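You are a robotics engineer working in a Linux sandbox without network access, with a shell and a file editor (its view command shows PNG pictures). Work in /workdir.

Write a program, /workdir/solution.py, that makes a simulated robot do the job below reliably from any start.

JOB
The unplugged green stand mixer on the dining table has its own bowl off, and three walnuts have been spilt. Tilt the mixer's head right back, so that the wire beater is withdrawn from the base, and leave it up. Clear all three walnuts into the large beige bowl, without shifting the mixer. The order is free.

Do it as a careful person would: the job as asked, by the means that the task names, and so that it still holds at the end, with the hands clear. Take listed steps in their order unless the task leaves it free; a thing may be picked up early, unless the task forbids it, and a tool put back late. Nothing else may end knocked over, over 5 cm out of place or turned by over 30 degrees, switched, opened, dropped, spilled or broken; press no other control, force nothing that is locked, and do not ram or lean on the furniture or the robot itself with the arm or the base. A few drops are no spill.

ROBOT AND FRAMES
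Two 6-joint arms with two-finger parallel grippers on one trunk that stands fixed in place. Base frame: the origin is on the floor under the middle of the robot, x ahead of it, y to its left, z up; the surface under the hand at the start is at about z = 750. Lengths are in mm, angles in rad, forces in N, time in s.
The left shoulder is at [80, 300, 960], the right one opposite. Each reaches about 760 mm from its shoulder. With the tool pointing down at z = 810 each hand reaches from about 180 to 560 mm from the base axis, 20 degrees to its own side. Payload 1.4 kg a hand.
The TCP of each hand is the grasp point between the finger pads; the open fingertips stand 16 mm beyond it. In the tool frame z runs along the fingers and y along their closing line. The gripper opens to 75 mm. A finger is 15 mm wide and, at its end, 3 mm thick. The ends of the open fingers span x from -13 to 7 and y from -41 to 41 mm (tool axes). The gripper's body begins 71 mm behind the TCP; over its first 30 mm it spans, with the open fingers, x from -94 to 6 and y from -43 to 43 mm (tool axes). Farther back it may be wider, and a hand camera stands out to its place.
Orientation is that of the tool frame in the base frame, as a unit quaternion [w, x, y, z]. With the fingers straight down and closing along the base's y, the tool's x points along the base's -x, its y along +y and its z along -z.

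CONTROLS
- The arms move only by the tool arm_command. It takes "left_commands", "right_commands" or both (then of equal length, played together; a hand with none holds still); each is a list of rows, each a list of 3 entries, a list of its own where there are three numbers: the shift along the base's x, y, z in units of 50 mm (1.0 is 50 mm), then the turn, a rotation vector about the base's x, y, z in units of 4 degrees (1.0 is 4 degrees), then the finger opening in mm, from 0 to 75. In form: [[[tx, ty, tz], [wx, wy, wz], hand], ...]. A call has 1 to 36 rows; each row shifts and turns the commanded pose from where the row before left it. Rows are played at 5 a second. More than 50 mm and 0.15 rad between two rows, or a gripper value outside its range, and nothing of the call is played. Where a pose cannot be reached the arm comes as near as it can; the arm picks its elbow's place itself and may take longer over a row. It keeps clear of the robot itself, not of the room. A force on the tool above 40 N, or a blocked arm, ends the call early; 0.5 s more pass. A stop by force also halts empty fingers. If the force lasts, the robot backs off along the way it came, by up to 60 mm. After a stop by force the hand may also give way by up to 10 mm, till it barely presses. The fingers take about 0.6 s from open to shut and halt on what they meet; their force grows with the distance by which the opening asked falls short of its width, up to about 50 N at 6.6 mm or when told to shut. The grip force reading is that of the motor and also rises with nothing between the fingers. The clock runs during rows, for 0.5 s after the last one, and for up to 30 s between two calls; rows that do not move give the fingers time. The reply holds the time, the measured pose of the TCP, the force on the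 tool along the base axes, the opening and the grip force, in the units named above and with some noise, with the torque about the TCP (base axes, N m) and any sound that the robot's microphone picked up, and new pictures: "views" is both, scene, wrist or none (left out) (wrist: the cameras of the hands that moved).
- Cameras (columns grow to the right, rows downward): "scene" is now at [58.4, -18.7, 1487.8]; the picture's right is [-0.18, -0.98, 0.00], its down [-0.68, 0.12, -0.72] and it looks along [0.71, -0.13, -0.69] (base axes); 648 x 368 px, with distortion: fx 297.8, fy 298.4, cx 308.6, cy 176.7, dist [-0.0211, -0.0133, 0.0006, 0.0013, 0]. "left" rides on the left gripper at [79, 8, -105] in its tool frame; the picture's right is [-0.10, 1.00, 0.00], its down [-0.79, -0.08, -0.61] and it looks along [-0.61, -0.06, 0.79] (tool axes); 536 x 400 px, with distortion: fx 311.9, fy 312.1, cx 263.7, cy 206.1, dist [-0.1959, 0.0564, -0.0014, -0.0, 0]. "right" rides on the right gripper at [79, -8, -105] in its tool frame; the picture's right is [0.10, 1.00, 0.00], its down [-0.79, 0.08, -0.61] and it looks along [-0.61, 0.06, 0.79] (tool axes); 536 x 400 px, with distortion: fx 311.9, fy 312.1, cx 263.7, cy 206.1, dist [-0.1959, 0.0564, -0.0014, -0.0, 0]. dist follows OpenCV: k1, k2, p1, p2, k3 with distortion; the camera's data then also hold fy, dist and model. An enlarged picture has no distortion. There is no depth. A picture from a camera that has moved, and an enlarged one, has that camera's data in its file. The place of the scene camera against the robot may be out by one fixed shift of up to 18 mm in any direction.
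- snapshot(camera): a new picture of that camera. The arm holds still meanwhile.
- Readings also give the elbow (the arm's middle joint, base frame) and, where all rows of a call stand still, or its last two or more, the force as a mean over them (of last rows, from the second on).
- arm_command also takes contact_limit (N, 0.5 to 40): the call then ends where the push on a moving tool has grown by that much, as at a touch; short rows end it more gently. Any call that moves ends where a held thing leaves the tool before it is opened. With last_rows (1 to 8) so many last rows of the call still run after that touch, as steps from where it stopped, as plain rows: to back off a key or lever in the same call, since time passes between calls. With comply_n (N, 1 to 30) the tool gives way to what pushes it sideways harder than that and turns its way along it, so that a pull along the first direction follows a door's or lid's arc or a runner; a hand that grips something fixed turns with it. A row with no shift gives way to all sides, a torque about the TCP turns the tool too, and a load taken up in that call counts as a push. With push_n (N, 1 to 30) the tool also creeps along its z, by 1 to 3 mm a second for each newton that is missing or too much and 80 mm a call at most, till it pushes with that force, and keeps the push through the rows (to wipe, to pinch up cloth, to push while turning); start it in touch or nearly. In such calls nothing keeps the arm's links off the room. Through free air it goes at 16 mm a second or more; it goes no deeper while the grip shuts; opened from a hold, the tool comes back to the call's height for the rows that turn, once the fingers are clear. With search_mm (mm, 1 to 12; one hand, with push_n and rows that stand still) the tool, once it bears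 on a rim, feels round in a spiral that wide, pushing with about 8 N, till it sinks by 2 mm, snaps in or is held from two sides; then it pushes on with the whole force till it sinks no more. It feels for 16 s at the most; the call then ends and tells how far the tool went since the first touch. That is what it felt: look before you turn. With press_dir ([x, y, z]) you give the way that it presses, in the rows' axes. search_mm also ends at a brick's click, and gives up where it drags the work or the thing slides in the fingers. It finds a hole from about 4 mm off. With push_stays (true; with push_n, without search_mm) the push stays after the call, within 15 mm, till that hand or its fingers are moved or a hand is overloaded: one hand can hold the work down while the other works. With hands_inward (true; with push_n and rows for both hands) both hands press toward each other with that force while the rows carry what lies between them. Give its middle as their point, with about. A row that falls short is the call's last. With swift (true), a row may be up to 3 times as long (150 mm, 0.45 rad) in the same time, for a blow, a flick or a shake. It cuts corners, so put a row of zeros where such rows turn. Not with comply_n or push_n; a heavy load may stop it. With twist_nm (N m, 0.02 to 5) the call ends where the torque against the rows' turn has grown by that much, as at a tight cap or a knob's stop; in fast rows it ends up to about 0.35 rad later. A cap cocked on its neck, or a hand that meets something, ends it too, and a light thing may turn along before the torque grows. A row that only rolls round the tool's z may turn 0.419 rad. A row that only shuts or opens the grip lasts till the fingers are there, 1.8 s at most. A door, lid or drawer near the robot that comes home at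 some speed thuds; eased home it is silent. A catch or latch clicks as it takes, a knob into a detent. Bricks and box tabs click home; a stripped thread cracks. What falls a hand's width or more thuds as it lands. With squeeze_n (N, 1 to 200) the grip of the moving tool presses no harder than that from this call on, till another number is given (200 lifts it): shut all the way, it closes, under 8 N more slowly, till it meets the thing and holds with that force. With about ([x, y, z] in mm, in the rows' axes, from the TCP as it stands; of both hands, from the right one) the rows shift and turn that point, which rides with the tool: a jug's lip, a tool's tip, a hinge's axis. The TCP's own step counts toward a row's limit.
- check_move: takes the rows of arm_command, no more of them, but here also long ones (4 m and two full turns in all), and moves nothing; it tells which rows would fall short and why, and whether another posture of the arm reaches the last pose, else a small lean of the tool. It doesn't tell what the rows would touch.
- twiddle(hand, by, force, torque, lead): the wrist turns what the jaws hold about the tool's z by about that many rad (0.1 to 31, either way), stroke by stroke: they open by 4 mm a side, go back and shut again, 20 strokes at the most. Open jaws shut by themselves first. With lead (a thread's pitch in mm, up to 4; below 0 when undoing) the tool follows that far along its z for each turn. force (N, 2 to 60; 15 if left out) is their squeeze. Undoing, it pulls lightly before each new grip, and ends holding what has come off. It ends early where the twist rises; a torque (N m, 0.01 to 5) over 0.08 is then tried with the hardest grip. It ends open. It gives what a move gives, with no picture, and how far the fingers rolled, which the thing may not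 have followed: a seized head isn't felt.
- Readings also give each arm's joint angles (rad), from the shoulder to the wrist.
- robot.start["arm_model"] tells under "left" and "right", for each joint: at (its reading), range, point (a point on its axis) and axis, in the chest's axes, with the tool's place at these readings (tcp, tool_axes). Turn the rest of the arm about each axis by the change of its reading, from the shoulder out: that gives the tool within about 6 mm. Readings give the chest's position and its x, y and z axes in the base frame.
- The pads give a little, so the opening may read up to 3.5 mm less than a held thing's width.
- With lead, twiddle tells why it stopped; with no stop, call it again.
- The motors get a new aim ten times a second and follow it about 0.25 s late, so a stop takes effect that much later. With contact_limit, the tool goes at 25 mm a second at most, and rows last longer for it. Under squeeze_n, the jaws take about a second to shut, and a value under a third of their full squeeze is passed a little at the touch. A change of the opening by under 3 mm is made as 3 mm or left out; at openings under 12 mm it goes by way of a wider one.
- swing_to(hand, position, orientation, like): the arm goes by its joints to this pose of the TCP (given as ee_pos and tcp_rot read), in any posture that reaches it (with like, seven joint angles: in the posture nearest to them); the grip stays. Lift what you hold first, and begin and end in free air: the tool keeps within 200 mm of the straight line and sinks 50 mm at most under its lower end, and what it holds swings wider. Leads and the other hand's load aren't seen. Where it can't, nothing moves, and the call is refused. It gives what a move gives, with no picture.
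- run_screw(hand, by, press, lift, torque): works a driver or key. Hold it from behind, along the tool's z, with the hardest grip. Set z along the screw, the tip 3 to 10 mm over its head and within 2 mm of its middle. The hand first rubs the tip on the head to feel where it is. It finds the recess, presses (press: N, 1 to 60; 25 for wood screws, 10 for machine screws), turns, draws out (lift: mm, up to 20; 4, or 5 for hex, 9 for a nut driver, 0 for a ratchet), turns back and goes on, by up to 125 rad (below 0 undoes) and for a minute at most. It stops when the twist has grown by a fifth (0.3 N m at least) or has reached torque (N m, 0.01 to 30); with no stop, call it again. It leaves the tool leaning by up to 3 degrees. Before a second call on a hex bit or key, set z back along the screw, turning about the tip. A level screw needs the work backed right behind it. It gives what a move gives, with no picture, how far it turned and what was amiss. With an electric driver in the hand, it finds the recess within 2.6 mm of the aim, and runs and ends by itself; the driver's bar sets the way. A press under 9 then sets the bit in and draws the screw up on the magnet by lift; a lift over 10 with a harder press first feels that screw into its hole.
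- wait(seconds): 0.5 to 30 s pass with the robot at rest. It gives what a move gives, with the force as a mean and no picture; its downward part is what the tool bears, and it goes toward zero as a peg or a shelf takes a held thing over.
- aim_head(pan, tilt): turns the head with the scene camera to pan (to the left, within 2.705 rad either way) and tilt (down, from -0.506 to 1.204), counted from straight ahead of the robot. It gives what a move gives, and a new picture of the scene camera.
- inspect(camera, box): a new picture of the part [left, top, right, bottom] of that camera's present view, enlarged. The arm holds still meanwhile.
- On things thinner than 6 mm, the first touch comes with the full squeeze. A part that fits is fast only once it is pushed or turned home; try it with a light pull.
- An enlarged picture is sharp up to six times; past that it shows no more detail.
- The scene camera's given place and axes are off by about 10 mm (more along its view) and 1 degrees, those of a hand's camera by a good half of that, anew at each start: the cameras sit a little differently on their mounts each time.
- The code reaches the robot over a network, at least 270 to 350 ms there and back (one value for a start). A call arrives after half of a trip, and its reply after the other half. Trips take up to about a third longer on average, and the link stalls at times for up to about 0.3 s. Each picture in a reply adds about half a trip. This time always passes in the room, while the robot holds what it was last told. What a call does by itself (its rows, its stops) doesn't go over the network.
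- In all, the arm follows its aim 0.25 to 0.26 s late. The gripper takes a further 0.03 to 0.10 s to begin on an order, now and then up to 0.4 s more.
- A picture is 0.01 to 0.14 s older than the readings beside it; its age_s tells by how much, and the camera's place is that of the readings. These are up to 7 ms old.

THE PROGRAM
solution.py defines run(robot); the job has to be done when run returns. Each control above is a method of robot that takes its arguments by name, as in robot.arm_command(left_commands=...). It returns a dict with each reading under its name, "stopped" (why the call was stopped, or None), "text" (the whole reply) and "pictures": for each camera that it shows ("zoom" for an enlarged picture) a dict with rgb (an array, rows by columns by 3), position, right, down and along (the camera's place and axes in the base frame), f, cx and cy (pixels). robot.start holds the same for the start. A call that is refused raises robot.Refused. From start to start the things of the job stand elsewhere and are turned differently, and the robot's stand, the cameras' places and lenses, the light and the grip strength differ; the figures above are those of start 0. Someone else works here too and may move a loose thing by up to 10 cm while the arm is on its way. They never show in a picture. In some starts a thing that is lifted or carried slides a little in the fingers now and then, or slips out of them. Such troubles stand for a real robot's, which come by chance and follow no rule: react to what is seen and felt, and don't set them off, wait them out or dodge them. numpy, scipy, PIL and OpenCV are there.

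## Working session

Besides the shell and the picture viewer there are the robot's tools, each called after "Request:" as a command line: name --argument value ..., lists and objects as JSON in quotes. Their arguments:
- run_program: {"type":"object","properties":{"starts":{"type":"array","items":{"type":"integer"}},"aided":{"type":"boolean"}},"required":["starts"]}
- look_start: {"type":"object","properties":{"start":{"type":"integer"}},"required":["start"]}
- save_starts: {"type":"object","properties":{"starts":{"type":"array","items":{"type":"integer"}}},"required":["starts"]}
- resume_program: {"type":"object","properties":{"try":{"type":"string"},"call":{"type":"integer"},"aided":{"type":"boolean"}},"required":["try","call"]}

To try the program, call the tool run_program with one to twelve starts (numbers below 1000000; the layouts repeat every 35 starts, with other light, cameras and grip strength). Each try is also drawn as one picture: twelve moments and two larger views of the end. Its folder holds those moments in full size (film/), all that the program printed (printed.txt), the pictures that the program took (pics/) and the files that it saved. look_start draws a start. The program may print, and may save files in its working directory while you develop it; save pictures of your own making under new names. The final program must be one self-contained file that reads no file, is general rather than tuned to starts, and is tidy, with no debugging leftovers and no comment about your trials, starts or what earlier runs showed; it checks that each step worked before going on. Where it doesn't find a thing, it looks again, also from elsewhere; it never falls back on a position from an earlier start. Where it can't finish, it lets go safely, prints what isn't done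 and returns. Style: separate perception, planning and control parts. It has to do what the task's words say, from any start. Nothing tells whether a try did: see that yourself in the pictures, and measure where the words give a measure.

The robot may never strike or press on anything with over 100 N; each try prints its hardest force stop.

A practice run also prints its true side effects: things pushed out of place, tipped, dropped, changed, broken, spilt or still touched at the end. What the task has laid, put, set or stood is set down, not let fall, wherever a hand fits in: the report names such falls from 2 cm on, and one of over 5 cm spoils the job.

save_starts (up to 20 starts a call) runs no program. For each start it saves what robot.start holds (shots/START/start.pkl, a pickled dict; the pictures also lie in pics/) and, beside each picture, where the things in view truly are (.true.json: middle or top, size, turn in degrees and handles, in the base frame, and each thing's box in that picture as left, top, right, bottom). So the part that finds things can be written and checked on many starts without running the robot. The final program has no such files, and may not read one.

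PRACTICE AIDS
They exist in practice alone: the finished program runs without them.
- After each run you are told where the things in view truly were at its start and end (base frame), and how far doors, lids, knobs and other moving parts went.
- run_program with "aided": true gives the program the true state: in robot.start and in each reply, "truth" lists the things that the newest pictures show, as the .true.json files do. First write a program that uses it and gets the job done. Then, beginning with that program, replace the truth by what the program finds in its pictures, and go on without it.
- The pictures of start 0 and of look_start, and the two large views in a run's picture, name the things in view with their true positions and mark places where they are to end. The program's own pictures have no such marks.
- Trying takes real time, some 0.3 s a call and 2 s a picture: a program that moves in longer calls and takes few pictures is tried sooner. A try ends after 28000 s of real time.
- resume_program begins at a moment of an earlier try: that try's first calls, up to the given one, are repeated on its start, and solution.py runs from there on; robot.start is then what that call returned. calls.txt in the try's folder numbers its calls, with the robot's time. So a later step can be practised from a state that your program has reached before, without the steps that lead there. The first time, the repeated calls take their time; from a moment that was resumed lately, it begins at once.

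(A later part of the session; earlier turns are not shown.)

View /tmp/m0.png

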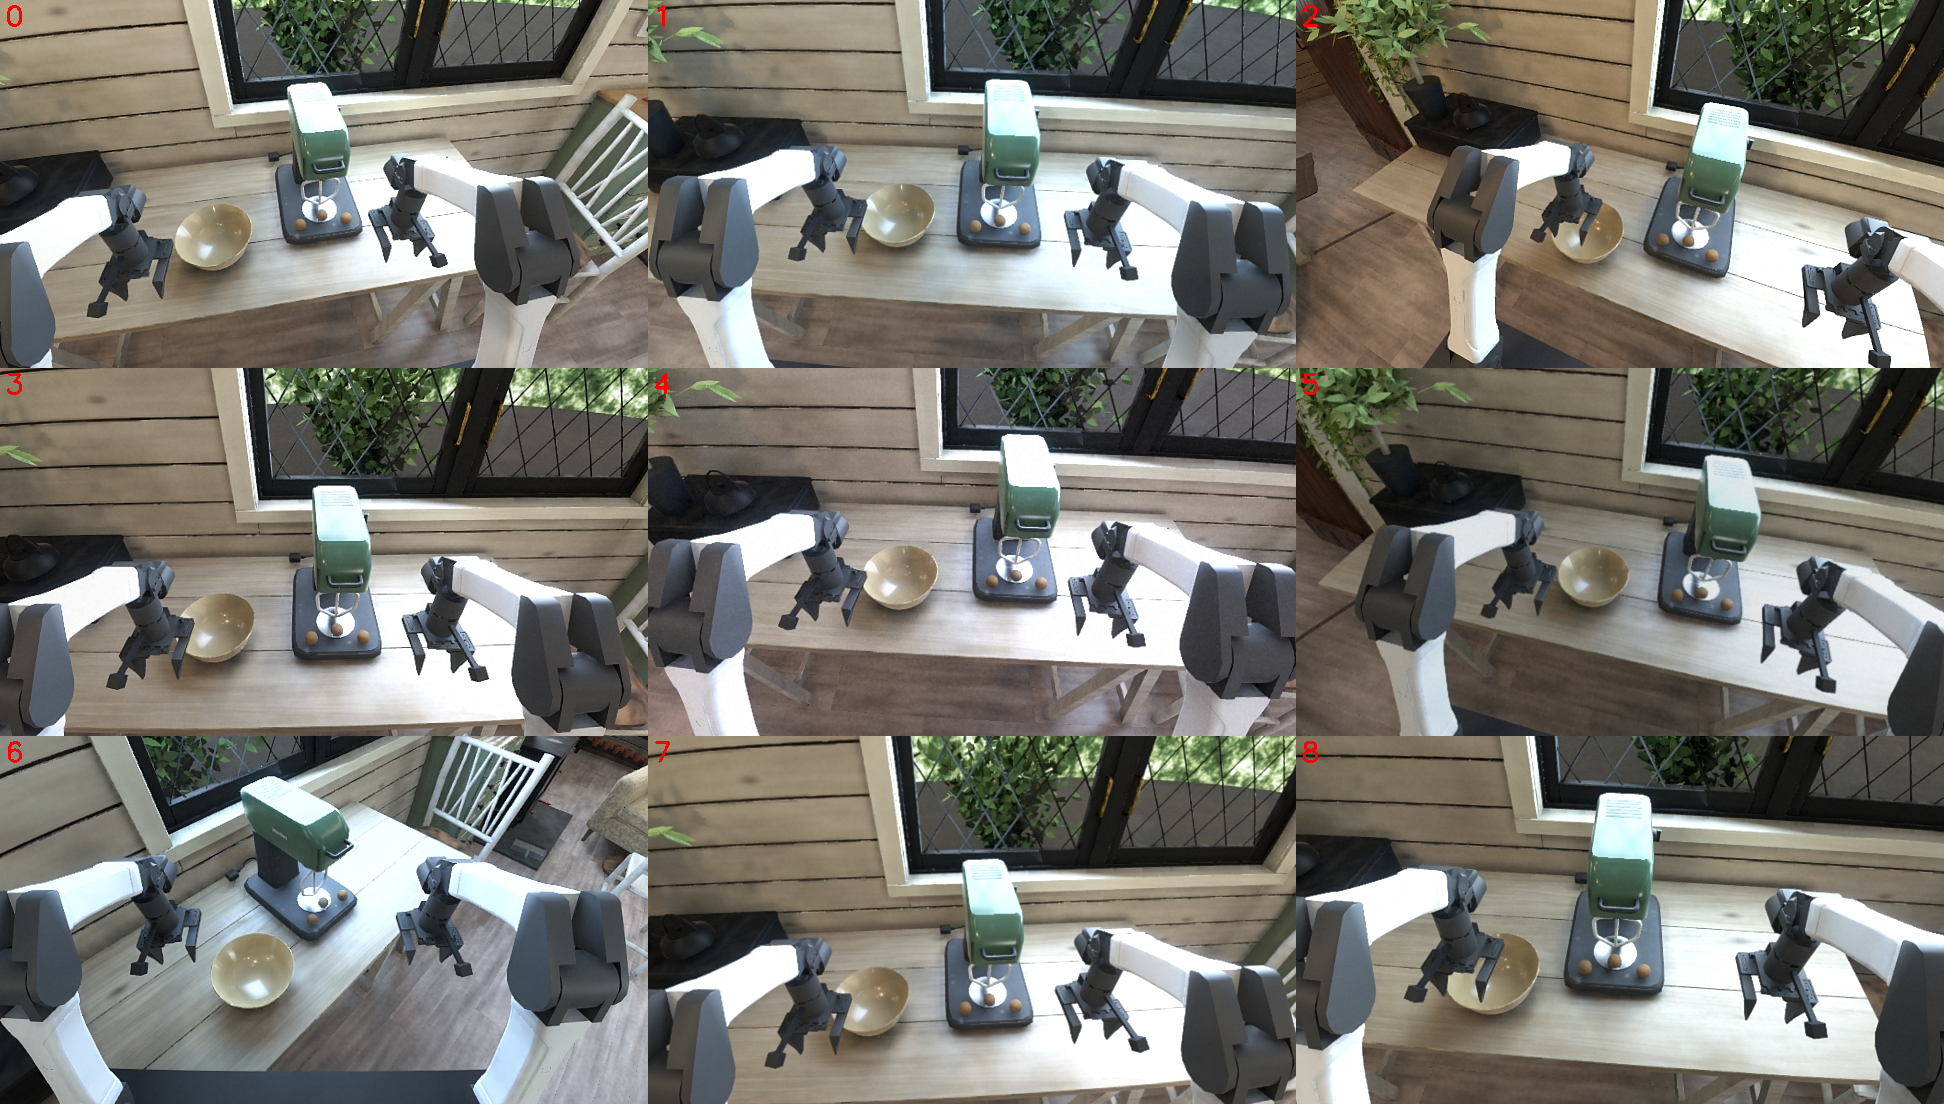

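View /tmp/m1.png

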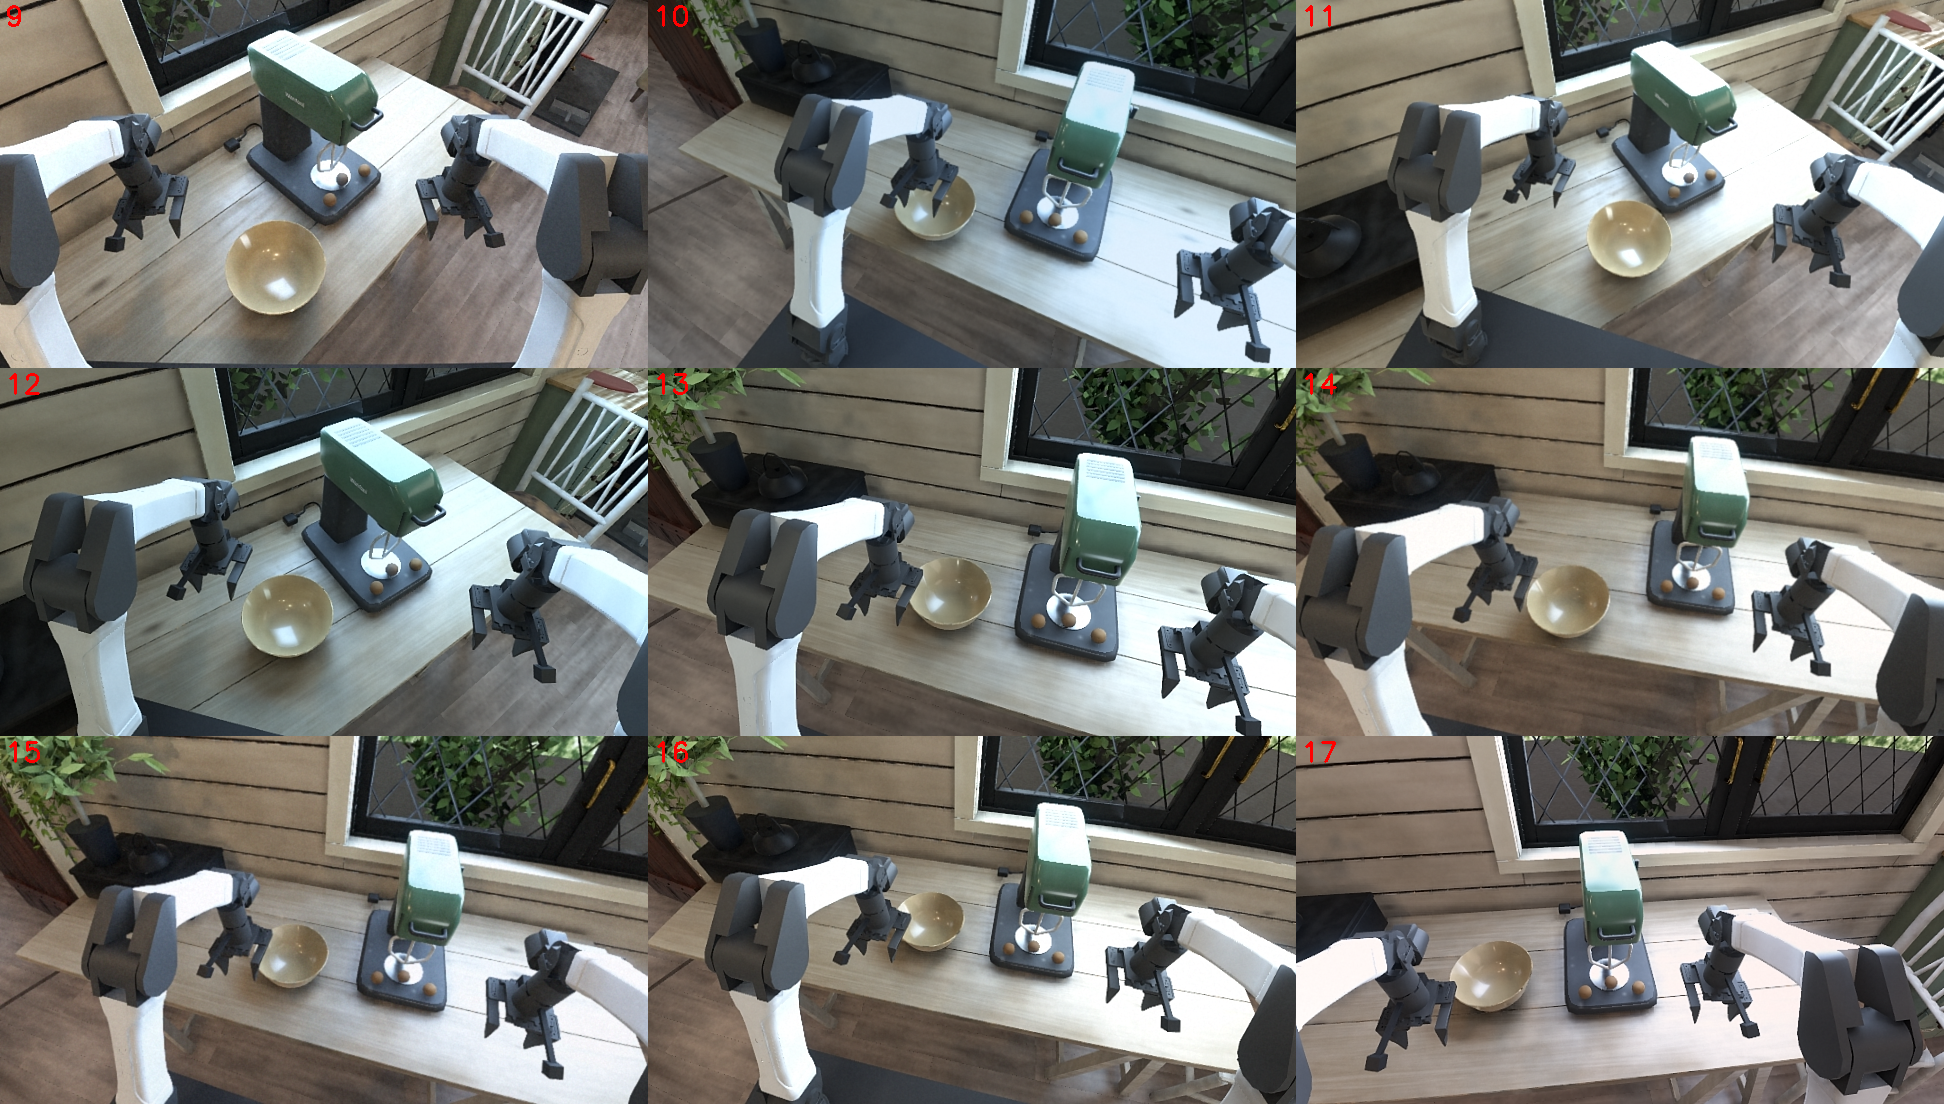

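View /tmp/m3.png

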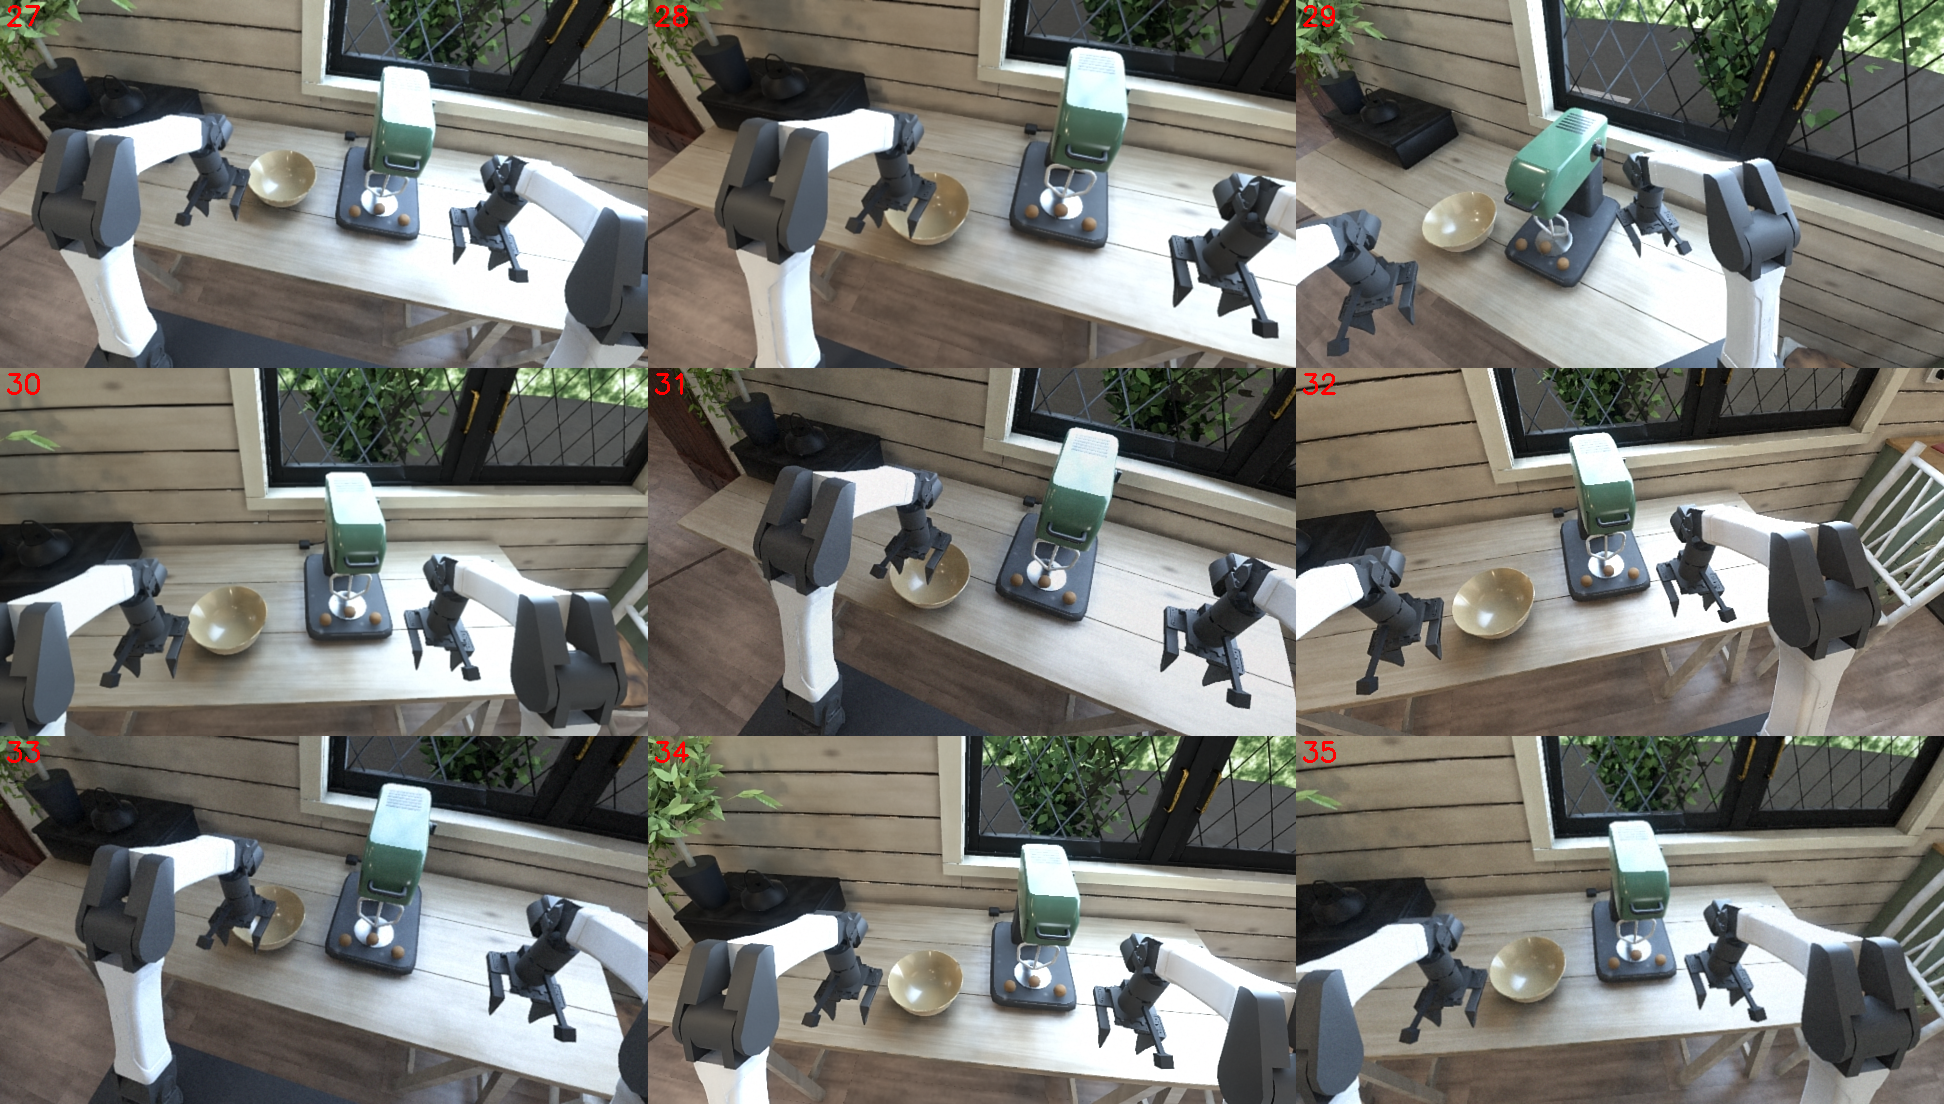

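```bash
cd /workdir; mkdir -p dev; cat > solution.py <<'E'
import numpy as np, pickle
def proj(c,p):
    d=np.array(p)-c['position']; z=d@c['along']
    return np.array([c['cx']+c['f']*(d@c['right'])/z, c['cy']+c['f']*(d@c['down'])/z])
def run(robot):
    log=[]
    T={t['name']:t for t in robot.start['truth']} if isinstance(robot.start['truth'],list) else None
    print(type(robot.start['truth']), robot.start['truth'])
    c=robot.start['pictures']['scene']
    def zoom(p,w,h=None):
        h=h or w
        u=proj(c,p); r=robot.inspect(camera='scene',box=[int(u[0]-w/2),int(u[1]-h/2),int(u[0]+w/2),int(u[1]+h/2)])
        z=r['pictures']['zoom']; print(r['time'] if 'time' in r else None,{k:(v if k!='rgb' else v.shape) for k,v in z.items()}); log.append(r)
        return r
    m=np.array(T['stand mixer']['centre'])
    r=zoom(m+[0,0,40],200); print(r['text']); print(r.keys())
    zoom(T['stand mixer head']['handles'][0],80)
    zoom(np.array(T['stand mixer beater']['centre'])-[0,0,70],110)
    zoom(T['batter bowl']['centre'],110)
    zoom(np.array(robot.start['right_ee_pos'])+[0,0,90],130)
    zoom(np.array(robot.start['left_ee_pos'])+[0,0,90],130)
    pickle.dump(log,open('log.pkl','wb'))
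E
```

```text
(no output)
```

Request:
run_program --starts '[0,9,29]' --aided true

```text
start 0: the program ran to its end; ended at 3 s after 6 calls; force stops 0; side effects: none; picture: runs/003_start0/film.png
truly, at the start (base frame, mm): stand mixer head middle [731.0, -150.0, 1036.0], turned to -0.0 degrees (shut 0.0, open 50.0); walnut middle [590.0, -220.0, 800.0], turned 0.0 degrees; batter bowl middle [575.0, 162.0, 796.0], turned 28.0 degrees; walnut middle [590.0, -80.0, 800.0], turned 0.0 degrees; walnut middle [610.0, -150.0, 806.0], turned 0.0 degrees; stand mixer beater middle [650.0, -150.0, 881.0], turned to 0.0 degrees (shut 0.0, open 180.0); stand mixer middle [720.0, -150.0, 862.0], turned -90.0 degrees
truly, at the end (base frame, mm): stand mixer head middle [731.0, -150.0, 1036.0], turned to -0.0 degrees (shut 0.0, open 50.0); walnut middle [590.0, -220.0, 800.0], turned 0.0 degrees; batter bowl middle [575.0, 162.0, 796.0], turned 28.0 degrees; walnut middle [590.0, -80.0, 800.0], turned 0.0 degrees; walnut middle [610.0, -150.0, 806.0], turned 0.0 degrees; stand mixer beater middle [650.0, -150.0, 881.0], turned to 0.0 degrees (shut 0.0, open 180.0); stand mixer middle [720.0, -150.0, 862.0], turned -90.0 degrees
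truly, parts that move: stand mixer head turns from 0 (shut) to 50 (open) degrees: -0 at the start, -0 to -0 on the way, -0 at the end; stand mixer beater turns from 0 (shut) to 180 (open) degrees: 0 at the start, 0 to 0 on the way, 0 at the end; stand mixer speed dial turns from 0 (shut) to 120 (open) degrees: 0 at the start, 0 to 0 on the way, 0 at the end
': 0.0, 'tilt': 0, 'foot_top_z': [785.0, 816.0]}, {'name': 'batter bowl', 'centre': [575.0, 162.0, 796.0], 'size': [210.0, 200.0, 91.0], 'yaw': 28.0, 'tilt': 0, 'foot_top_z': [750.0, 841.0]}, {'name': 'walnut', 'centre': [590.0, -80.0, 800.0], 'size': [34.0, 34.0, 31.0], 'yaw': 0.0, 'tilt': 0, 'foot_top_z': [785.0, 816.0]}, {'name': 'walnut', 'centre': [610.0, -150.0, 806.0], 'size': [34.0, 34.0, 31.0], 'yaw': 0.0, 'tilt': 0, 'foot_top_z': [790.0, 821.0]}, {'name': 'stand mixer beater', 'centre': [650.0, -150.0, 881.0], 'moves': 'turns', 'axis': [0.0, 0.0, 1.0], 'pivot': [650.0, -150.0, 938.0], 'now': 0.0, 'shut_open': [0.0, 180.0]}, {'name': 'stand mixer', 'centre': [720.0, -150.0, 862.0], 'size': [254.0, 350.0, 224.0], 'yaw': -90.0, 'tilt': 0, 'foot_top_z': [750.0, 974.0]}]
None {'position': array([  58.4,  -18.7, 1487.8]), 'right': array([-0.1767, -0.9843,  0.    ]), 'down': array([-0.6815,  0.1223, -0.7215]), 'along': array([ 0.7102, -0.1275, -0.6924]), 'f': 551.6, 'cx': 317.9, 'cy': 215.6, 'age_s': 0.039, 'rgb': (372, 648, 3)}
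1.85 times; it has an f, cx and cy of its own
dict_keys(['stopped', 'text', '1.85 times; it has an f, cx and cy of its own', 'truth', 'pictures'])
None {'position': array([  58.4,  -18.7, 1487.8]), 'right': array([-0.1767, -0.9843,  0.    ]), 'down': array([-0.6815,  0.1223, -0.7215]), 'along': array([ 0.7102, -0.1275, -0.6924]), 'f': 1385.4, 'cx': 243.0, 'cy': 249.7, 'age_s': 0.025, 'rgb': (372, 648, 3)}
None {'position': array([  58.4,  -18.7, 1487.8]), 'right': array([-0.1767, -0.9843,  0.    ]), 'down': array([-0.6815,  0.1223, -0.7215]), 'along': array([ 0.7102, -0.1275, -0.6924]), 'f': 1007.4, 'cx': 299.0, 'cy': 110.6, 'age_s': 0.025, 'rgb': (372, 648, 3)}
None {'position': array([  58.4,  -18.7, 1487.8]), 'right': array([-0.1767, -0.9843,  0.    ]), 'down': array([-0.6815,  0.1223, -0.7215]), 'along': array([ 0.7102, -0.1275, -0.6924]), 'f': 997.3, 'cx': 654.2, 'cy': -17.9, 'age_s': 0.014, 'rgb': (372, 648, 3)}
None {'position': array([  58.4,  -18.7, 1487.8]), 'right': array([-0.1767, -0.9843,  0.    ]), 'down': array([-0.6815,  0.1223, -0.7215]), 'along': array([ 0.7102, -0.1275, -0.6924]), 'f': 845.4, 'cx': 33.8, 'cy': 44.9, 'age_s': 0.034, 'rgb': (372, 648, 3)}
None {'position': array([  58.4,  -18.7, 1487.8]), 'right': array([-0.1767, -0.9843,  0.    ]), 'down': array([-0.6815,  0.1223, -0.7215]), 'along': array([ 0.7102, -0.1275, -0.6924]), 'f': 809.8, 'cx': 885.5, 'cy': -80.0, 'age_s': 0.023, 'rgb': (372, 648, 3)}

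start 9: the program ran to its end; ended at 3 s after 6 calls; force stops 0; side effects: none; picture: runs/003_start9/film.png
truly, at the start (base frame, mm): stand mixer head middle [693.0, -13.0, 1036.0], turned to -0.0 degrees (shut 0.0, open 50.0); walnut middle [643.0, -163.0, 800.0], turned 45.0 degrees; batter bowl middle [354.0, 60.0, 796.0], turned 9.0 degrees; walnut middle [544.0, -64.0, 800.0], turned 45.0 degrees; walnut middle [608.0, -99.0, 806.0], turned 45.0 degrees; stand mixer beater middle [636.0, -71.0, 881.0], turned to 0.0 degrees (shut 0.0, open 180.0); stand mixer plug middle [757.0, 219.0, 771.0], turned 45.0 degrees; stand mixer middle [686.0, -21.0, 862.0], turned -45.0 degrees
truly, at the end (base frame, mm): stand mixer head middle [693.0, -13.0, 1036.0], turned to -0.0 degrees (shut 0.0, open 50.0); walnut middle [643.0, -163.0, 800.0], turned 45.0 degrees; batter bowl middle [354.0, 60.0, 796.0], turned 9.0 degrees; walnut middle [544.0, -64.0, 800.0], turned 45.0 degrees; walnut middle [608.0, -99.0, 806.0], turned 45.0 degrees; stand mixer beater middle [636.0, -71.0, 881.0], turned to 0.0 degrees (shut 0.0, open 180.0); stand mixer plug middle [757.0, 219.0, 771.0], turned 45.0 degrees; stand mixer middle [686.0, -21.0, 862.0], turned -45.0 degrees
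truly, parts that move: stand mixer head turns from 0 (shut) to 50 (open) degrees: -0 at the start, -0 to -0 on the way, -0 at the end; stand mixer beater turns from 0 (shut) to 180 (open) degrees: 0 at the start, 0 to 0 on the way, 0 at the end
4.0, 34.0, 31.0], 'yaw': 45.0, 'tilt': 0, 'foot_top_z': [785.0, 816.0]}, {'name': 'walnut', 'centre': [608.0, -99.0, 806.0], 'size': [34.0, 34.0, 31.0], 'yaw': 45.0, 'tilt': 0, 'foot_top_z': [790.0, 821.0]}, {'name': 'stand mixer beater', 'centre': [636.0, -71.0, 881.0], 'moves': 'turns', 'axis': [0.0, 0.0, 1.0], 'pivot': [636.0, -71.0, 938.0], 'now': 0.0, 'shut_open': [0.0, 180.0]}, {'name': 'stand mixer plug', 'centre': [757.0, 219.0, 771.0], 'size': [36.0, 40.0, 43.0], 'yaw': 45.0, 'tilt': 0, 'foot_top_z': [750.0, 793.0]}, {'name': 'stand mixer', 'centre': [686.0, -21.0, 862.0], 'size': [254.0, 350.0, 224.0], 'yaw': -45.0, 'tilt': 0, 'foot_top_z': [750.0, 974.0]}]
None {'position': array([  50.6,   -0. , 1474.7]), 'right': array([ 2.e-04, -1.e+00,  0.e+00]), 'down': array([-7.798e-01, -2.000e-04, -6.260e-01]), 'along': array([ 6.260e-01,  1.000e-04, -7.798e-01]), 'f': 613.1, 'cx': 310.4, 'cy': 288.1, 'age_s': 0.046, 'rgb': (372, 648, 3)}
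1.85 times; it has an f, cx and cy of its own
dict_keys(['stopped', 'text', '1.85 times; it has an f, cx and cy of its own', 'truth', 'pictures'])
None {'position': array([  50.6,   -0. , 1474.7]), 'right': array([ 2.e-04, -1.e+00,  0.e+00]), 'down': array([-7.798e-01, -2.000e-04, -6.260e-01]), 'along': array([ 6.260e-01,  1.000e-04, -7.798e-01]), 'f': 1534.4, 'cx': 6.3, 'cy': 490.6, 'age_s': 0.037, 'rgb': (372, 648, 3)}
None {'position': array([  50.6,   -0. , 1474.7]), 'right': array([ 2.e-04, -1.e+00,  0.e+00]), 'down': array([-7.798e-01, -2.000e-04, -6.260e-01]), 'along': array([ 6.260e-01,  1.000e-04, -7.798e-01]), 'f': 1121.7, 'cx': 234.4, 'cy': 239.2, 'age_s': 0.052, 'rgb': (372, 648, 3)}
None {'position': array([  50.6,   -0. , 1474.7]), 'right': array([ 2.e-04, -1.e+00,  0.e+00]), 'down': array([-7.798e-01, -2.000e-04, -6.260e-01]), 'along': array([ 6.260e-01,  1.000e-04, -7.798e-01]), 'f': 1115.4, 'cx': 421.2, 'cy': -105.3, 'age_s': 0.033, 'rgb': (372, 648, 3)}
None {'position': array([  50.6,   -0. , 1474.7]), 'right': array([ 2.e-04, -1.e+00,  0.e+00]), 'down': array([-7.798e-01, -2.000e-04, -6.260e-01]), 'along': array([ 6.260e-01,  1.000e-04, -7.798e-01]), 'f': 937.6, 'cx': -145.4, 'cy': 122.4, 'age_s': 0.031, 'rgb': (372, 648, 3)}
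None {'position': array([  50.6,   -0. , 1474.7]), 'right': array([ 2.e-04, -1.e+00,  0.e+00]), 'down': array([-7.798e-01, -2.000e-04, -6.260e-01]), 'along': array([ 6.260e-01,  1.000e-04, -7.798e-01]), 'f': 933.7, 'cx': 797.1, 'cy': 122.4, 'age_s': 0.033, 'rgb': (372, 648, 3)}

start 29: the program crashed; ended at 3 s after 6 calls; force stops 0; side effects: none; picture: runs/003_start29/film.png
truly, at the start (base frame, mm): stand mixer head middle [623.0, -128.0, 1036.0], turned to -0.0 degrees (shut 0.0, open 50.0); walnut middle [474.0, -78.0, 800.0], turned -45.0 degrees; batter bowl middle [697.0, 178.0, 796.0], turned 29.0 degrees; walnut middle [573.0, 21.0, 800.0], turned -45.0 degrees; walnut middle [537.0, -42.0, 806.0], turned -45.0 degrees; stand mixer speed dial middle [624.0, -232.0, 1038.0], turned to 0.0 degrees (shut 0.0, open 120.0); stand mixer beater middle [566.0, -71.0, 881.0], turned to 0.0 degrees (shut 0.0, open 180.0); stand mixer middle [615.0, -120.0, 862.0], turned -135.0 degrees; stand mixer cord middle [799.0, -273.0, 761.0]
truly, at the end (base frame, mm): stand mixer head middle [623.0, -128.0, 1036.0], turned to -0.0 degrees (shut 0.0, open 50.0); walnut middle [474.0, -78.0, 800.0], turned -45.0 degrees; batter bowl middle [697.0, 178.0, 796.0], turned 29.0 degrees; walnut middle [573.0, 21.0, 800.0], turned -45.0 degrees; walnut middle [537.0, -42.0, 806.0], turned -45.0 degrees; stand mixer speed dial middle [624.0, -232.0, 1038.0], turned to 0.0 degrees (shut 0.0, open 120.0); stand mixer beater middle [566.0, -71.0, 881.0], turned to 0.0 degrees (shut 0.0, open 180.0); stand mixer middle [615.0, -120.0, 862.0], turned -135.0 degrees; stand mixer cord middle [799.0, -273.0, 761.0]
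truly, parts that move: stand mixer head turns from 0 (shut) to 50 (open) degrees: -0 at the start, -0 to -0 on the way, -0 at the end; stand mixer speed dial turns from 0 (shut) to 120 (open) degrees: 0 at the start, 0 to 0 on the way, 0 at the end; stand mixer beater turns from 0 (shut) to 180 (open) degrees: 0 at the start, 0 to 0 on the way, 0 at the end
.0, -273.0, 761.0], 'corners': [[835.0, -212.0, 783.0], [735.0, -240.0, 770.0], [801.0, -320.0, 752.0], [826.0, -314.0, 745.0]], 'top_z': 783.0}]
None {'position': array([  54.7,  -36.7, 1489.6]), 'right': array([-0.3431, -0.9393,  0.    ]), 'down': array([-0.6392,  0.2335, -0.7327]), 'along': array([ 0.6882, -0.2514, -0.6805]), 'f': 525.8, 'cx': 400.3, 'cy': 151.9, 'age_s': 0.115, 'rgb': (372, 648, 3)}
1.84 times; it has an f, cx and cy of its own
dict_keys(['stopped', 'text', '1.84 times; it has an f, cx and cy of its own', 'truth', 'pictures'])
None {'position': array([  54.7,  -36.7, 1489.6]), 'right': array([-0.3431, -0.9393,  0.    ]), 'down': array([-0.6392,  0.2335, -0.7327]), 'along': array([ 0.6882, -0.2514, -0.6805]), 'f': 1319.7, 'cx': 731.5, 'cy': 68.4, 'age_s': 0.11, 'rgb': (372, 648, 3)}
None {'position': array([  54.7,  -36.7, 1489.6]), 'right': array([-0.3431, -0.9393,  0.    ]), 'down': array([-0.6392,  0.2335, -0.7327]), 'along': array([ 0.6882, -0.2514, -0.6805]), 'f': 958.9, 'cx': 495.6, 'cy': -4.3, 'age_s': 0.118, 'rgb': (372, 648, 3)}
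None {'position': array([  54.7,  -36.7, 1489.6]), 'right': array([-0.3431, -0.9393,  0.    ]), 'down': array([-0.6392,  0.2335, -0.7327]), 'along': array([ 0.6882, -0.2514, -0.6805]), 'f': 947.4, 'cx': 798.3, 'cy': 22.9, 'age_s': 0.097, 'rgb': (372, 648, 3)}
None {'position': array([  54.7,  -36.7, 1489.6]), 'right': array([-0.3431, -0.9393,  0.    ]), 'down': array([-0.6392,  0.2335, -0.7327]), 'along': array([ 0.6882, -0.2514, -0.6805]), 'f': 812.8, 'cx': 165.2, 'cy': 64.8, 'age_s': 0.111, 'rgb': (372, 648, 3)}
Traceback (most recent call last):
  File "solution.py", line 21, in run
    zoom(np.array(robot.start['left_ee_pos'])+[0,0,90],130)
    ~~~~^^^^^^^^^^^^^^^^^^^^^^^^^^^^^^^^^^^^^^^^^^^^^^^^^^^
  File "solution.py", line 12, in zoom
    u=proj(c,p); r=robot.inspect(camera='scene',box=[int(u[0]-w/2),int(u[1]-h/2),int(u[0]+w/2),int(u[1]+h/2)])
                   ~~~~~~~~~~~~~^^^^^^^^^^^^^^^^^^^^^^^^^^^^^^^^^^^^^^^^^^^^^^^^^^^^^^^^^^^^^^^^^^^^^^^^^^^^^^
Refused: -1 is not a number from 0 to 648
```

```bash
cd /workdir; ls runs/003_start0 runs/003_start0/pics; cat runs/003_start0/calls.txt; cat > dev/mont.py <<'E'
import sys,cv2,numpy as np,glob
def mont(files,out,cols=3,scale=1.0,label=True):
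    ims=[cv2.imread(f) if isinstance(f,str) else f for f in files]
    h=max(i.shape[0] for i in ims); w=max(i.shape[1] for i in ims)
    rows=(len(ims)+cols-1)//cols
    M=np.zeros((rows*h,cols*w,3),np.uint8)
    for k,i in enumerate(ims):
        i=i.copy()
        if label and isinstance(files[k],str): cv2.putText(i,'/'.join(files[k].split('/')[-3::2])[:-4],(4,14),0,0.45,(0,255,255),1)
        M[k//cols*h:k//cols*h+i.shape[0],k%cols*w:k%cols*w+i.shape[1]]=i
    if scale!=1: M=cv2.resize(M,None,fx=scale,fy=scale,interpolation=cv2.INTER_AREA if scale<1 else cv2.INTER_CUBIC)
    cv2.imwrite(out,M)
if __name__=='__main__':
    mont(sys.argv[4:],sys.argv[1],int(sys.argv[2]),float(sys.argv[3]))
E
python3 dev/mont.py /tmp/m.png 3 1 runs/003_start0/pics/*zoom*.png runs/003_start9/pics/*zoom*.png
```

```text
runs/003_start0:
calls.txt
film
film.png
log.pkl
pics
printed.txt
solution.py

runs/003_start0/pics:
000_left.json
000_left.png
000_right.json
000_right.png
000_scene.json
000_scene.png
001_zoom.json
001_zoom.png
002_zoom.json
002_zoom.png
003_zoom.json
003_zoom.png
004_zoom.json
004_zoom.png
005_zoom.json
005_zoom.png
006_zoom.json
006_zoom.png
1 0.2 s inspect
2 0.7 s inspect
3 1.2 s inspect
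4 1.7 s inspect
5 2.2 s inspect
6 2.7 s inspect
```

View /tmp/m.png

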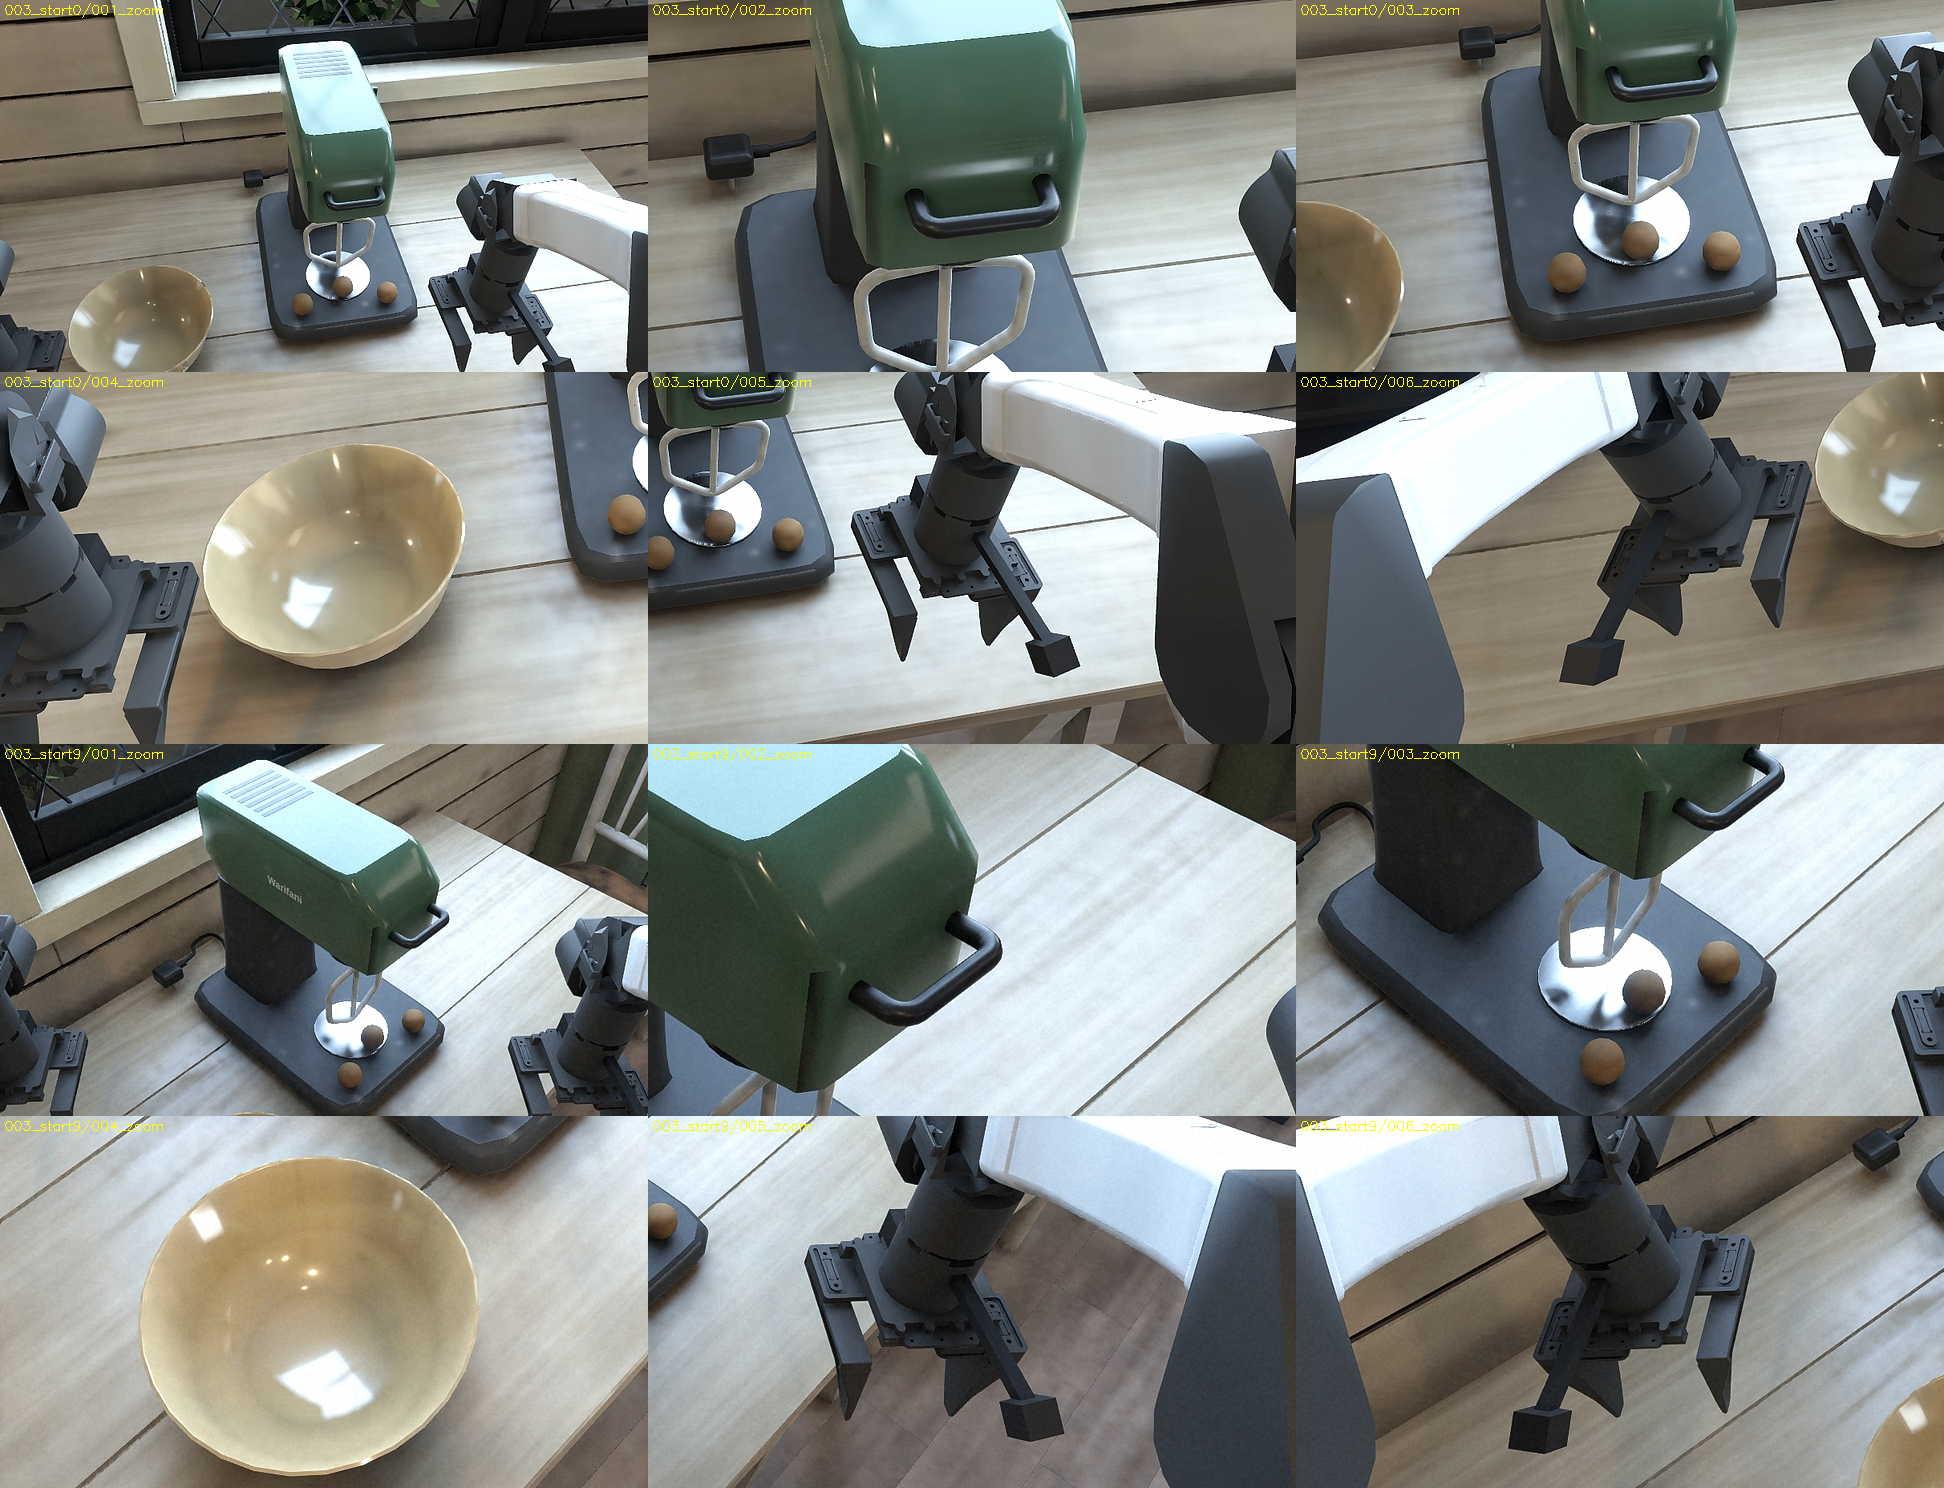

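```bash
cd /workdir; cat > dev/lib0.py <<'E'
import numpy as np, pickle
from scipy.spatial.transform import Rotation as Rot
UP=np.array([0,0,1.])
def quat2R(q): return Rot.from_quat([q[1],q[2],q[3],q[0]]).as_matrix()
def R2quat(R):
    q=Rot.from_matrix(R).as_quat(); return [float(q[3]),float(q[0]),float(q[1]),float(q[2])]
def rv(v): return Rot.from_rotvec(v).as_matrix()
def rlog(R): return Rot.from_matrix(R).as_rotvec()
DOWN=np.diag([-1.,1,-1])
def tool(az,tilt,roll):
    az,tilt,roll=np.radians([az,tilt,roll])
    return rv([0,0,az])@rv([0,-tilt,0])@DOWN@rv([0,0,roll])
LO=np.array([-2.58,-1.535,0.035,-1.535,0.035,-2.059]); HI=np.array([3.02,2.059,3.054,1.535,3.106,2.059])
def ik(hand,p,R):
    s=1 if hand=='left' else -1
    p=np.asarray(p,float)
    x,z=R[...,0],R[...,2]
    W=p-166.5*z-44*x-np.array([60,300*s,960])
    phi=np.arctan2(W[...,1],W[...,0]); er=np.stack([np.cos(phi),np.sin(phi),0*phi],-1); n=np.cross(UP,er)
    psi=np.arctan2((z*er).sum(-1),z[...,2]); psi=np.where(psi<-1,psi+2*np.pi,psi)
    d=np.sin(psi)[...,None]*er+np.cos(psi)[...,None]*UP
    q5=np.pi/2+s*np.arcsin(np.clip((z*n).sum(-1),-1,1))
    x0=np.cross(n,d); y0=np.cross(z,x0)
    q6=-s*np.arctan2((x*y0).sum(-1),(x*x0).sum(-1))
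    P=W-73.9*d; r=(P*er).sum(-1)-20; h=P[...,2]
    D=np.hypot(r,h); L1,L2=264.,252.2
    e=np.arccos(np.clip((D*D-L1*L1-L2*L2)/(2*L1*L2),-1,1))
    q2=np.arctan2(r,h)-np.arctan2(L2*np.sin(e),L1+L2*np.cos(e)); q3=e+0.2402
    return np.stack([-s*phi,q2,q3,psi-q2-q3,q5,q6],-1), L1+L2-D
def proj(c,p):
    d=np.asarray(p,float)-c['position']; z=d@np.asarray(c['along'])
    x=(d@np.asarray(c['right']))/z; y=(d@np.asarray(c['down']))/z
    if 'dist' in c:
        k1,k2,p1,p2,k3=c['dist']; r2=x*x+y*y; g=1+k1*r2+k2*r2*r2+k3*r2**3
        x,y=x*g+2*p1*x*y+p2*(r2+2*x*x), y*g+p1*(r2+2*y*y)+2*p2*x*y
    return np.stack([c['cx']+c['f']*x, c['cy']+c.get('fy',c['f'])*y],-1)
class Bot:
    def __init__(s,robot):
        s.r=robot; s.last=robot.start; s.log=[]
        s.cmd={h:s.pose(h) for h in('left','right')}; s.grip={h:75 for h in s.cmd}
        s.cams=dict(robot.start.get('pictures',{}))
    def pose(s,h): return np.array(s.last[h+'_ee_pos']),quat2R(s.last[h+'_tcp_rot'])
    def take(s,r,tag=''):
        if 'left_ee_pos' in r: s.last=r
        s.cams.update(r.get('pictures',{}))
        s.log.append((tag,{h:(v[0].copy(),v[1].copy()) for h,v in s.cmd.items()},{k:v for k,v in r.items() if k!='pictures'},{k:{a:b for a,b in v.items()} for k,v in r.get('pictures',{}).items()}))
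        return r
    def path(s,h,poses,grip=None,step=30,astep=0.12,hold=0,tag='',**kw):
        if grip is not None: s.grip[h]=grip
        rows=[]; p0,R0=s.cmd[h]
        for p,R in poses:
            p=np.array(p,float); w=rlog(R@R0.T); n=int(max(1,np.ceil(np.linalg.norm(p-p0)/step),np.ceil(np.linalg.norm(w)/astep)))
            rows+=[[((p-p0)/n/50).tolist(),(np.degrees(w)/n/4).tolist(),s.grip[h]]]*n; p0,R0=p,R
        rows+=[[[0,0,0],[0,0,0],s.grip[h]]]*hold
        s.cmd[h]=(p0,R0)
        for i in range(0,len(rows),36):
            r=s.take(s.r.arm_command(**{h+'_commands':rows[i:i+36]},**kw),tag)
            if r['stopped']: print('STOP',r['stopped']); break
        return r
    def move(s,h,p,R=None,**kw): return s.path(h,[(p,s.cmd[h][1] if R is None else R)],**kw)
    def show(s,h,tag=''):
        p,R=s.pose(h); pc,Rc=s.cmd[h]; l=s.last
        print(tag,h,'t',l['time'],'p',p.round(1),'err',(p-pc).round(1),np.degrees(rlog(R@Rc.T)).round(1),'F',l[h+'_contact_force'],'w',l[h+'_grip_width'],l[h+'_finger_force'])
    def zoom(s,cam,p,w,tag=''):
        c=s.cams[cam]; H,W=c['rgb'].shape[:2]; u=proj(c,p); h=w*H/W
        x=float(np.clip(u[0]-w/2,0,W-w)); y=float(np.clip(u[1]-h/2,0,H-h))
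        return s.take(s.r.inspect(camera=cam,box=[int(x),int(y),int(x+w),int(y+h)]),tag)
    def save(s): pickle.dump(s.log,open('log.pkl','wb'))
E
cat > dev/e1.py <<'E'
def run(robot):
    b=Bot(robot); h='right'
    for hh in('left','right'): print(ik(hh,*b.pose(hh)), robot.start[hh+'_joint angles'])
    r=b.move(h,b.cmd[h][0]); b.show(h,'zero'); print(r['text'])
    b.move(h,b.cmd[h][0]); b.show(h,'zero')
    b.move(h,[380,-250,1050]); b.show(h)
    b.move(h,b.cmd[h][0]); b.show(h,'zero')
    r=b.take(robot.aim_head(pan=0.0,tilt=0.8)); print(r['text'])
    P=np.array([360,20,1150.])
    b.move('left',[330,450,950])
    for k,(az,t,ro,g) in enumerate([(90,90,0,75),(90,90,45,75),(90,90,-45,75),(90,90,-45,32),(90,90,-45,0),(90,90,45,0),(90,90,-90,75),(90,90,90,75)]):
        R=tool(az,t,ro); print(ik(h,P,R))
        b.move(h,P,R,grip=g,hold=3); b.show(h,str(k))
        b.zoom('scene',b.pose(h)[0]+R@[-20,0,-130],330,tag='g%d'%k)
        b.take(robot.snapshot(camera=h),'snap')
    b.save()
E
cat dev/lib0.py dev/e1.py > solution.py
```

```text
(no output)
```

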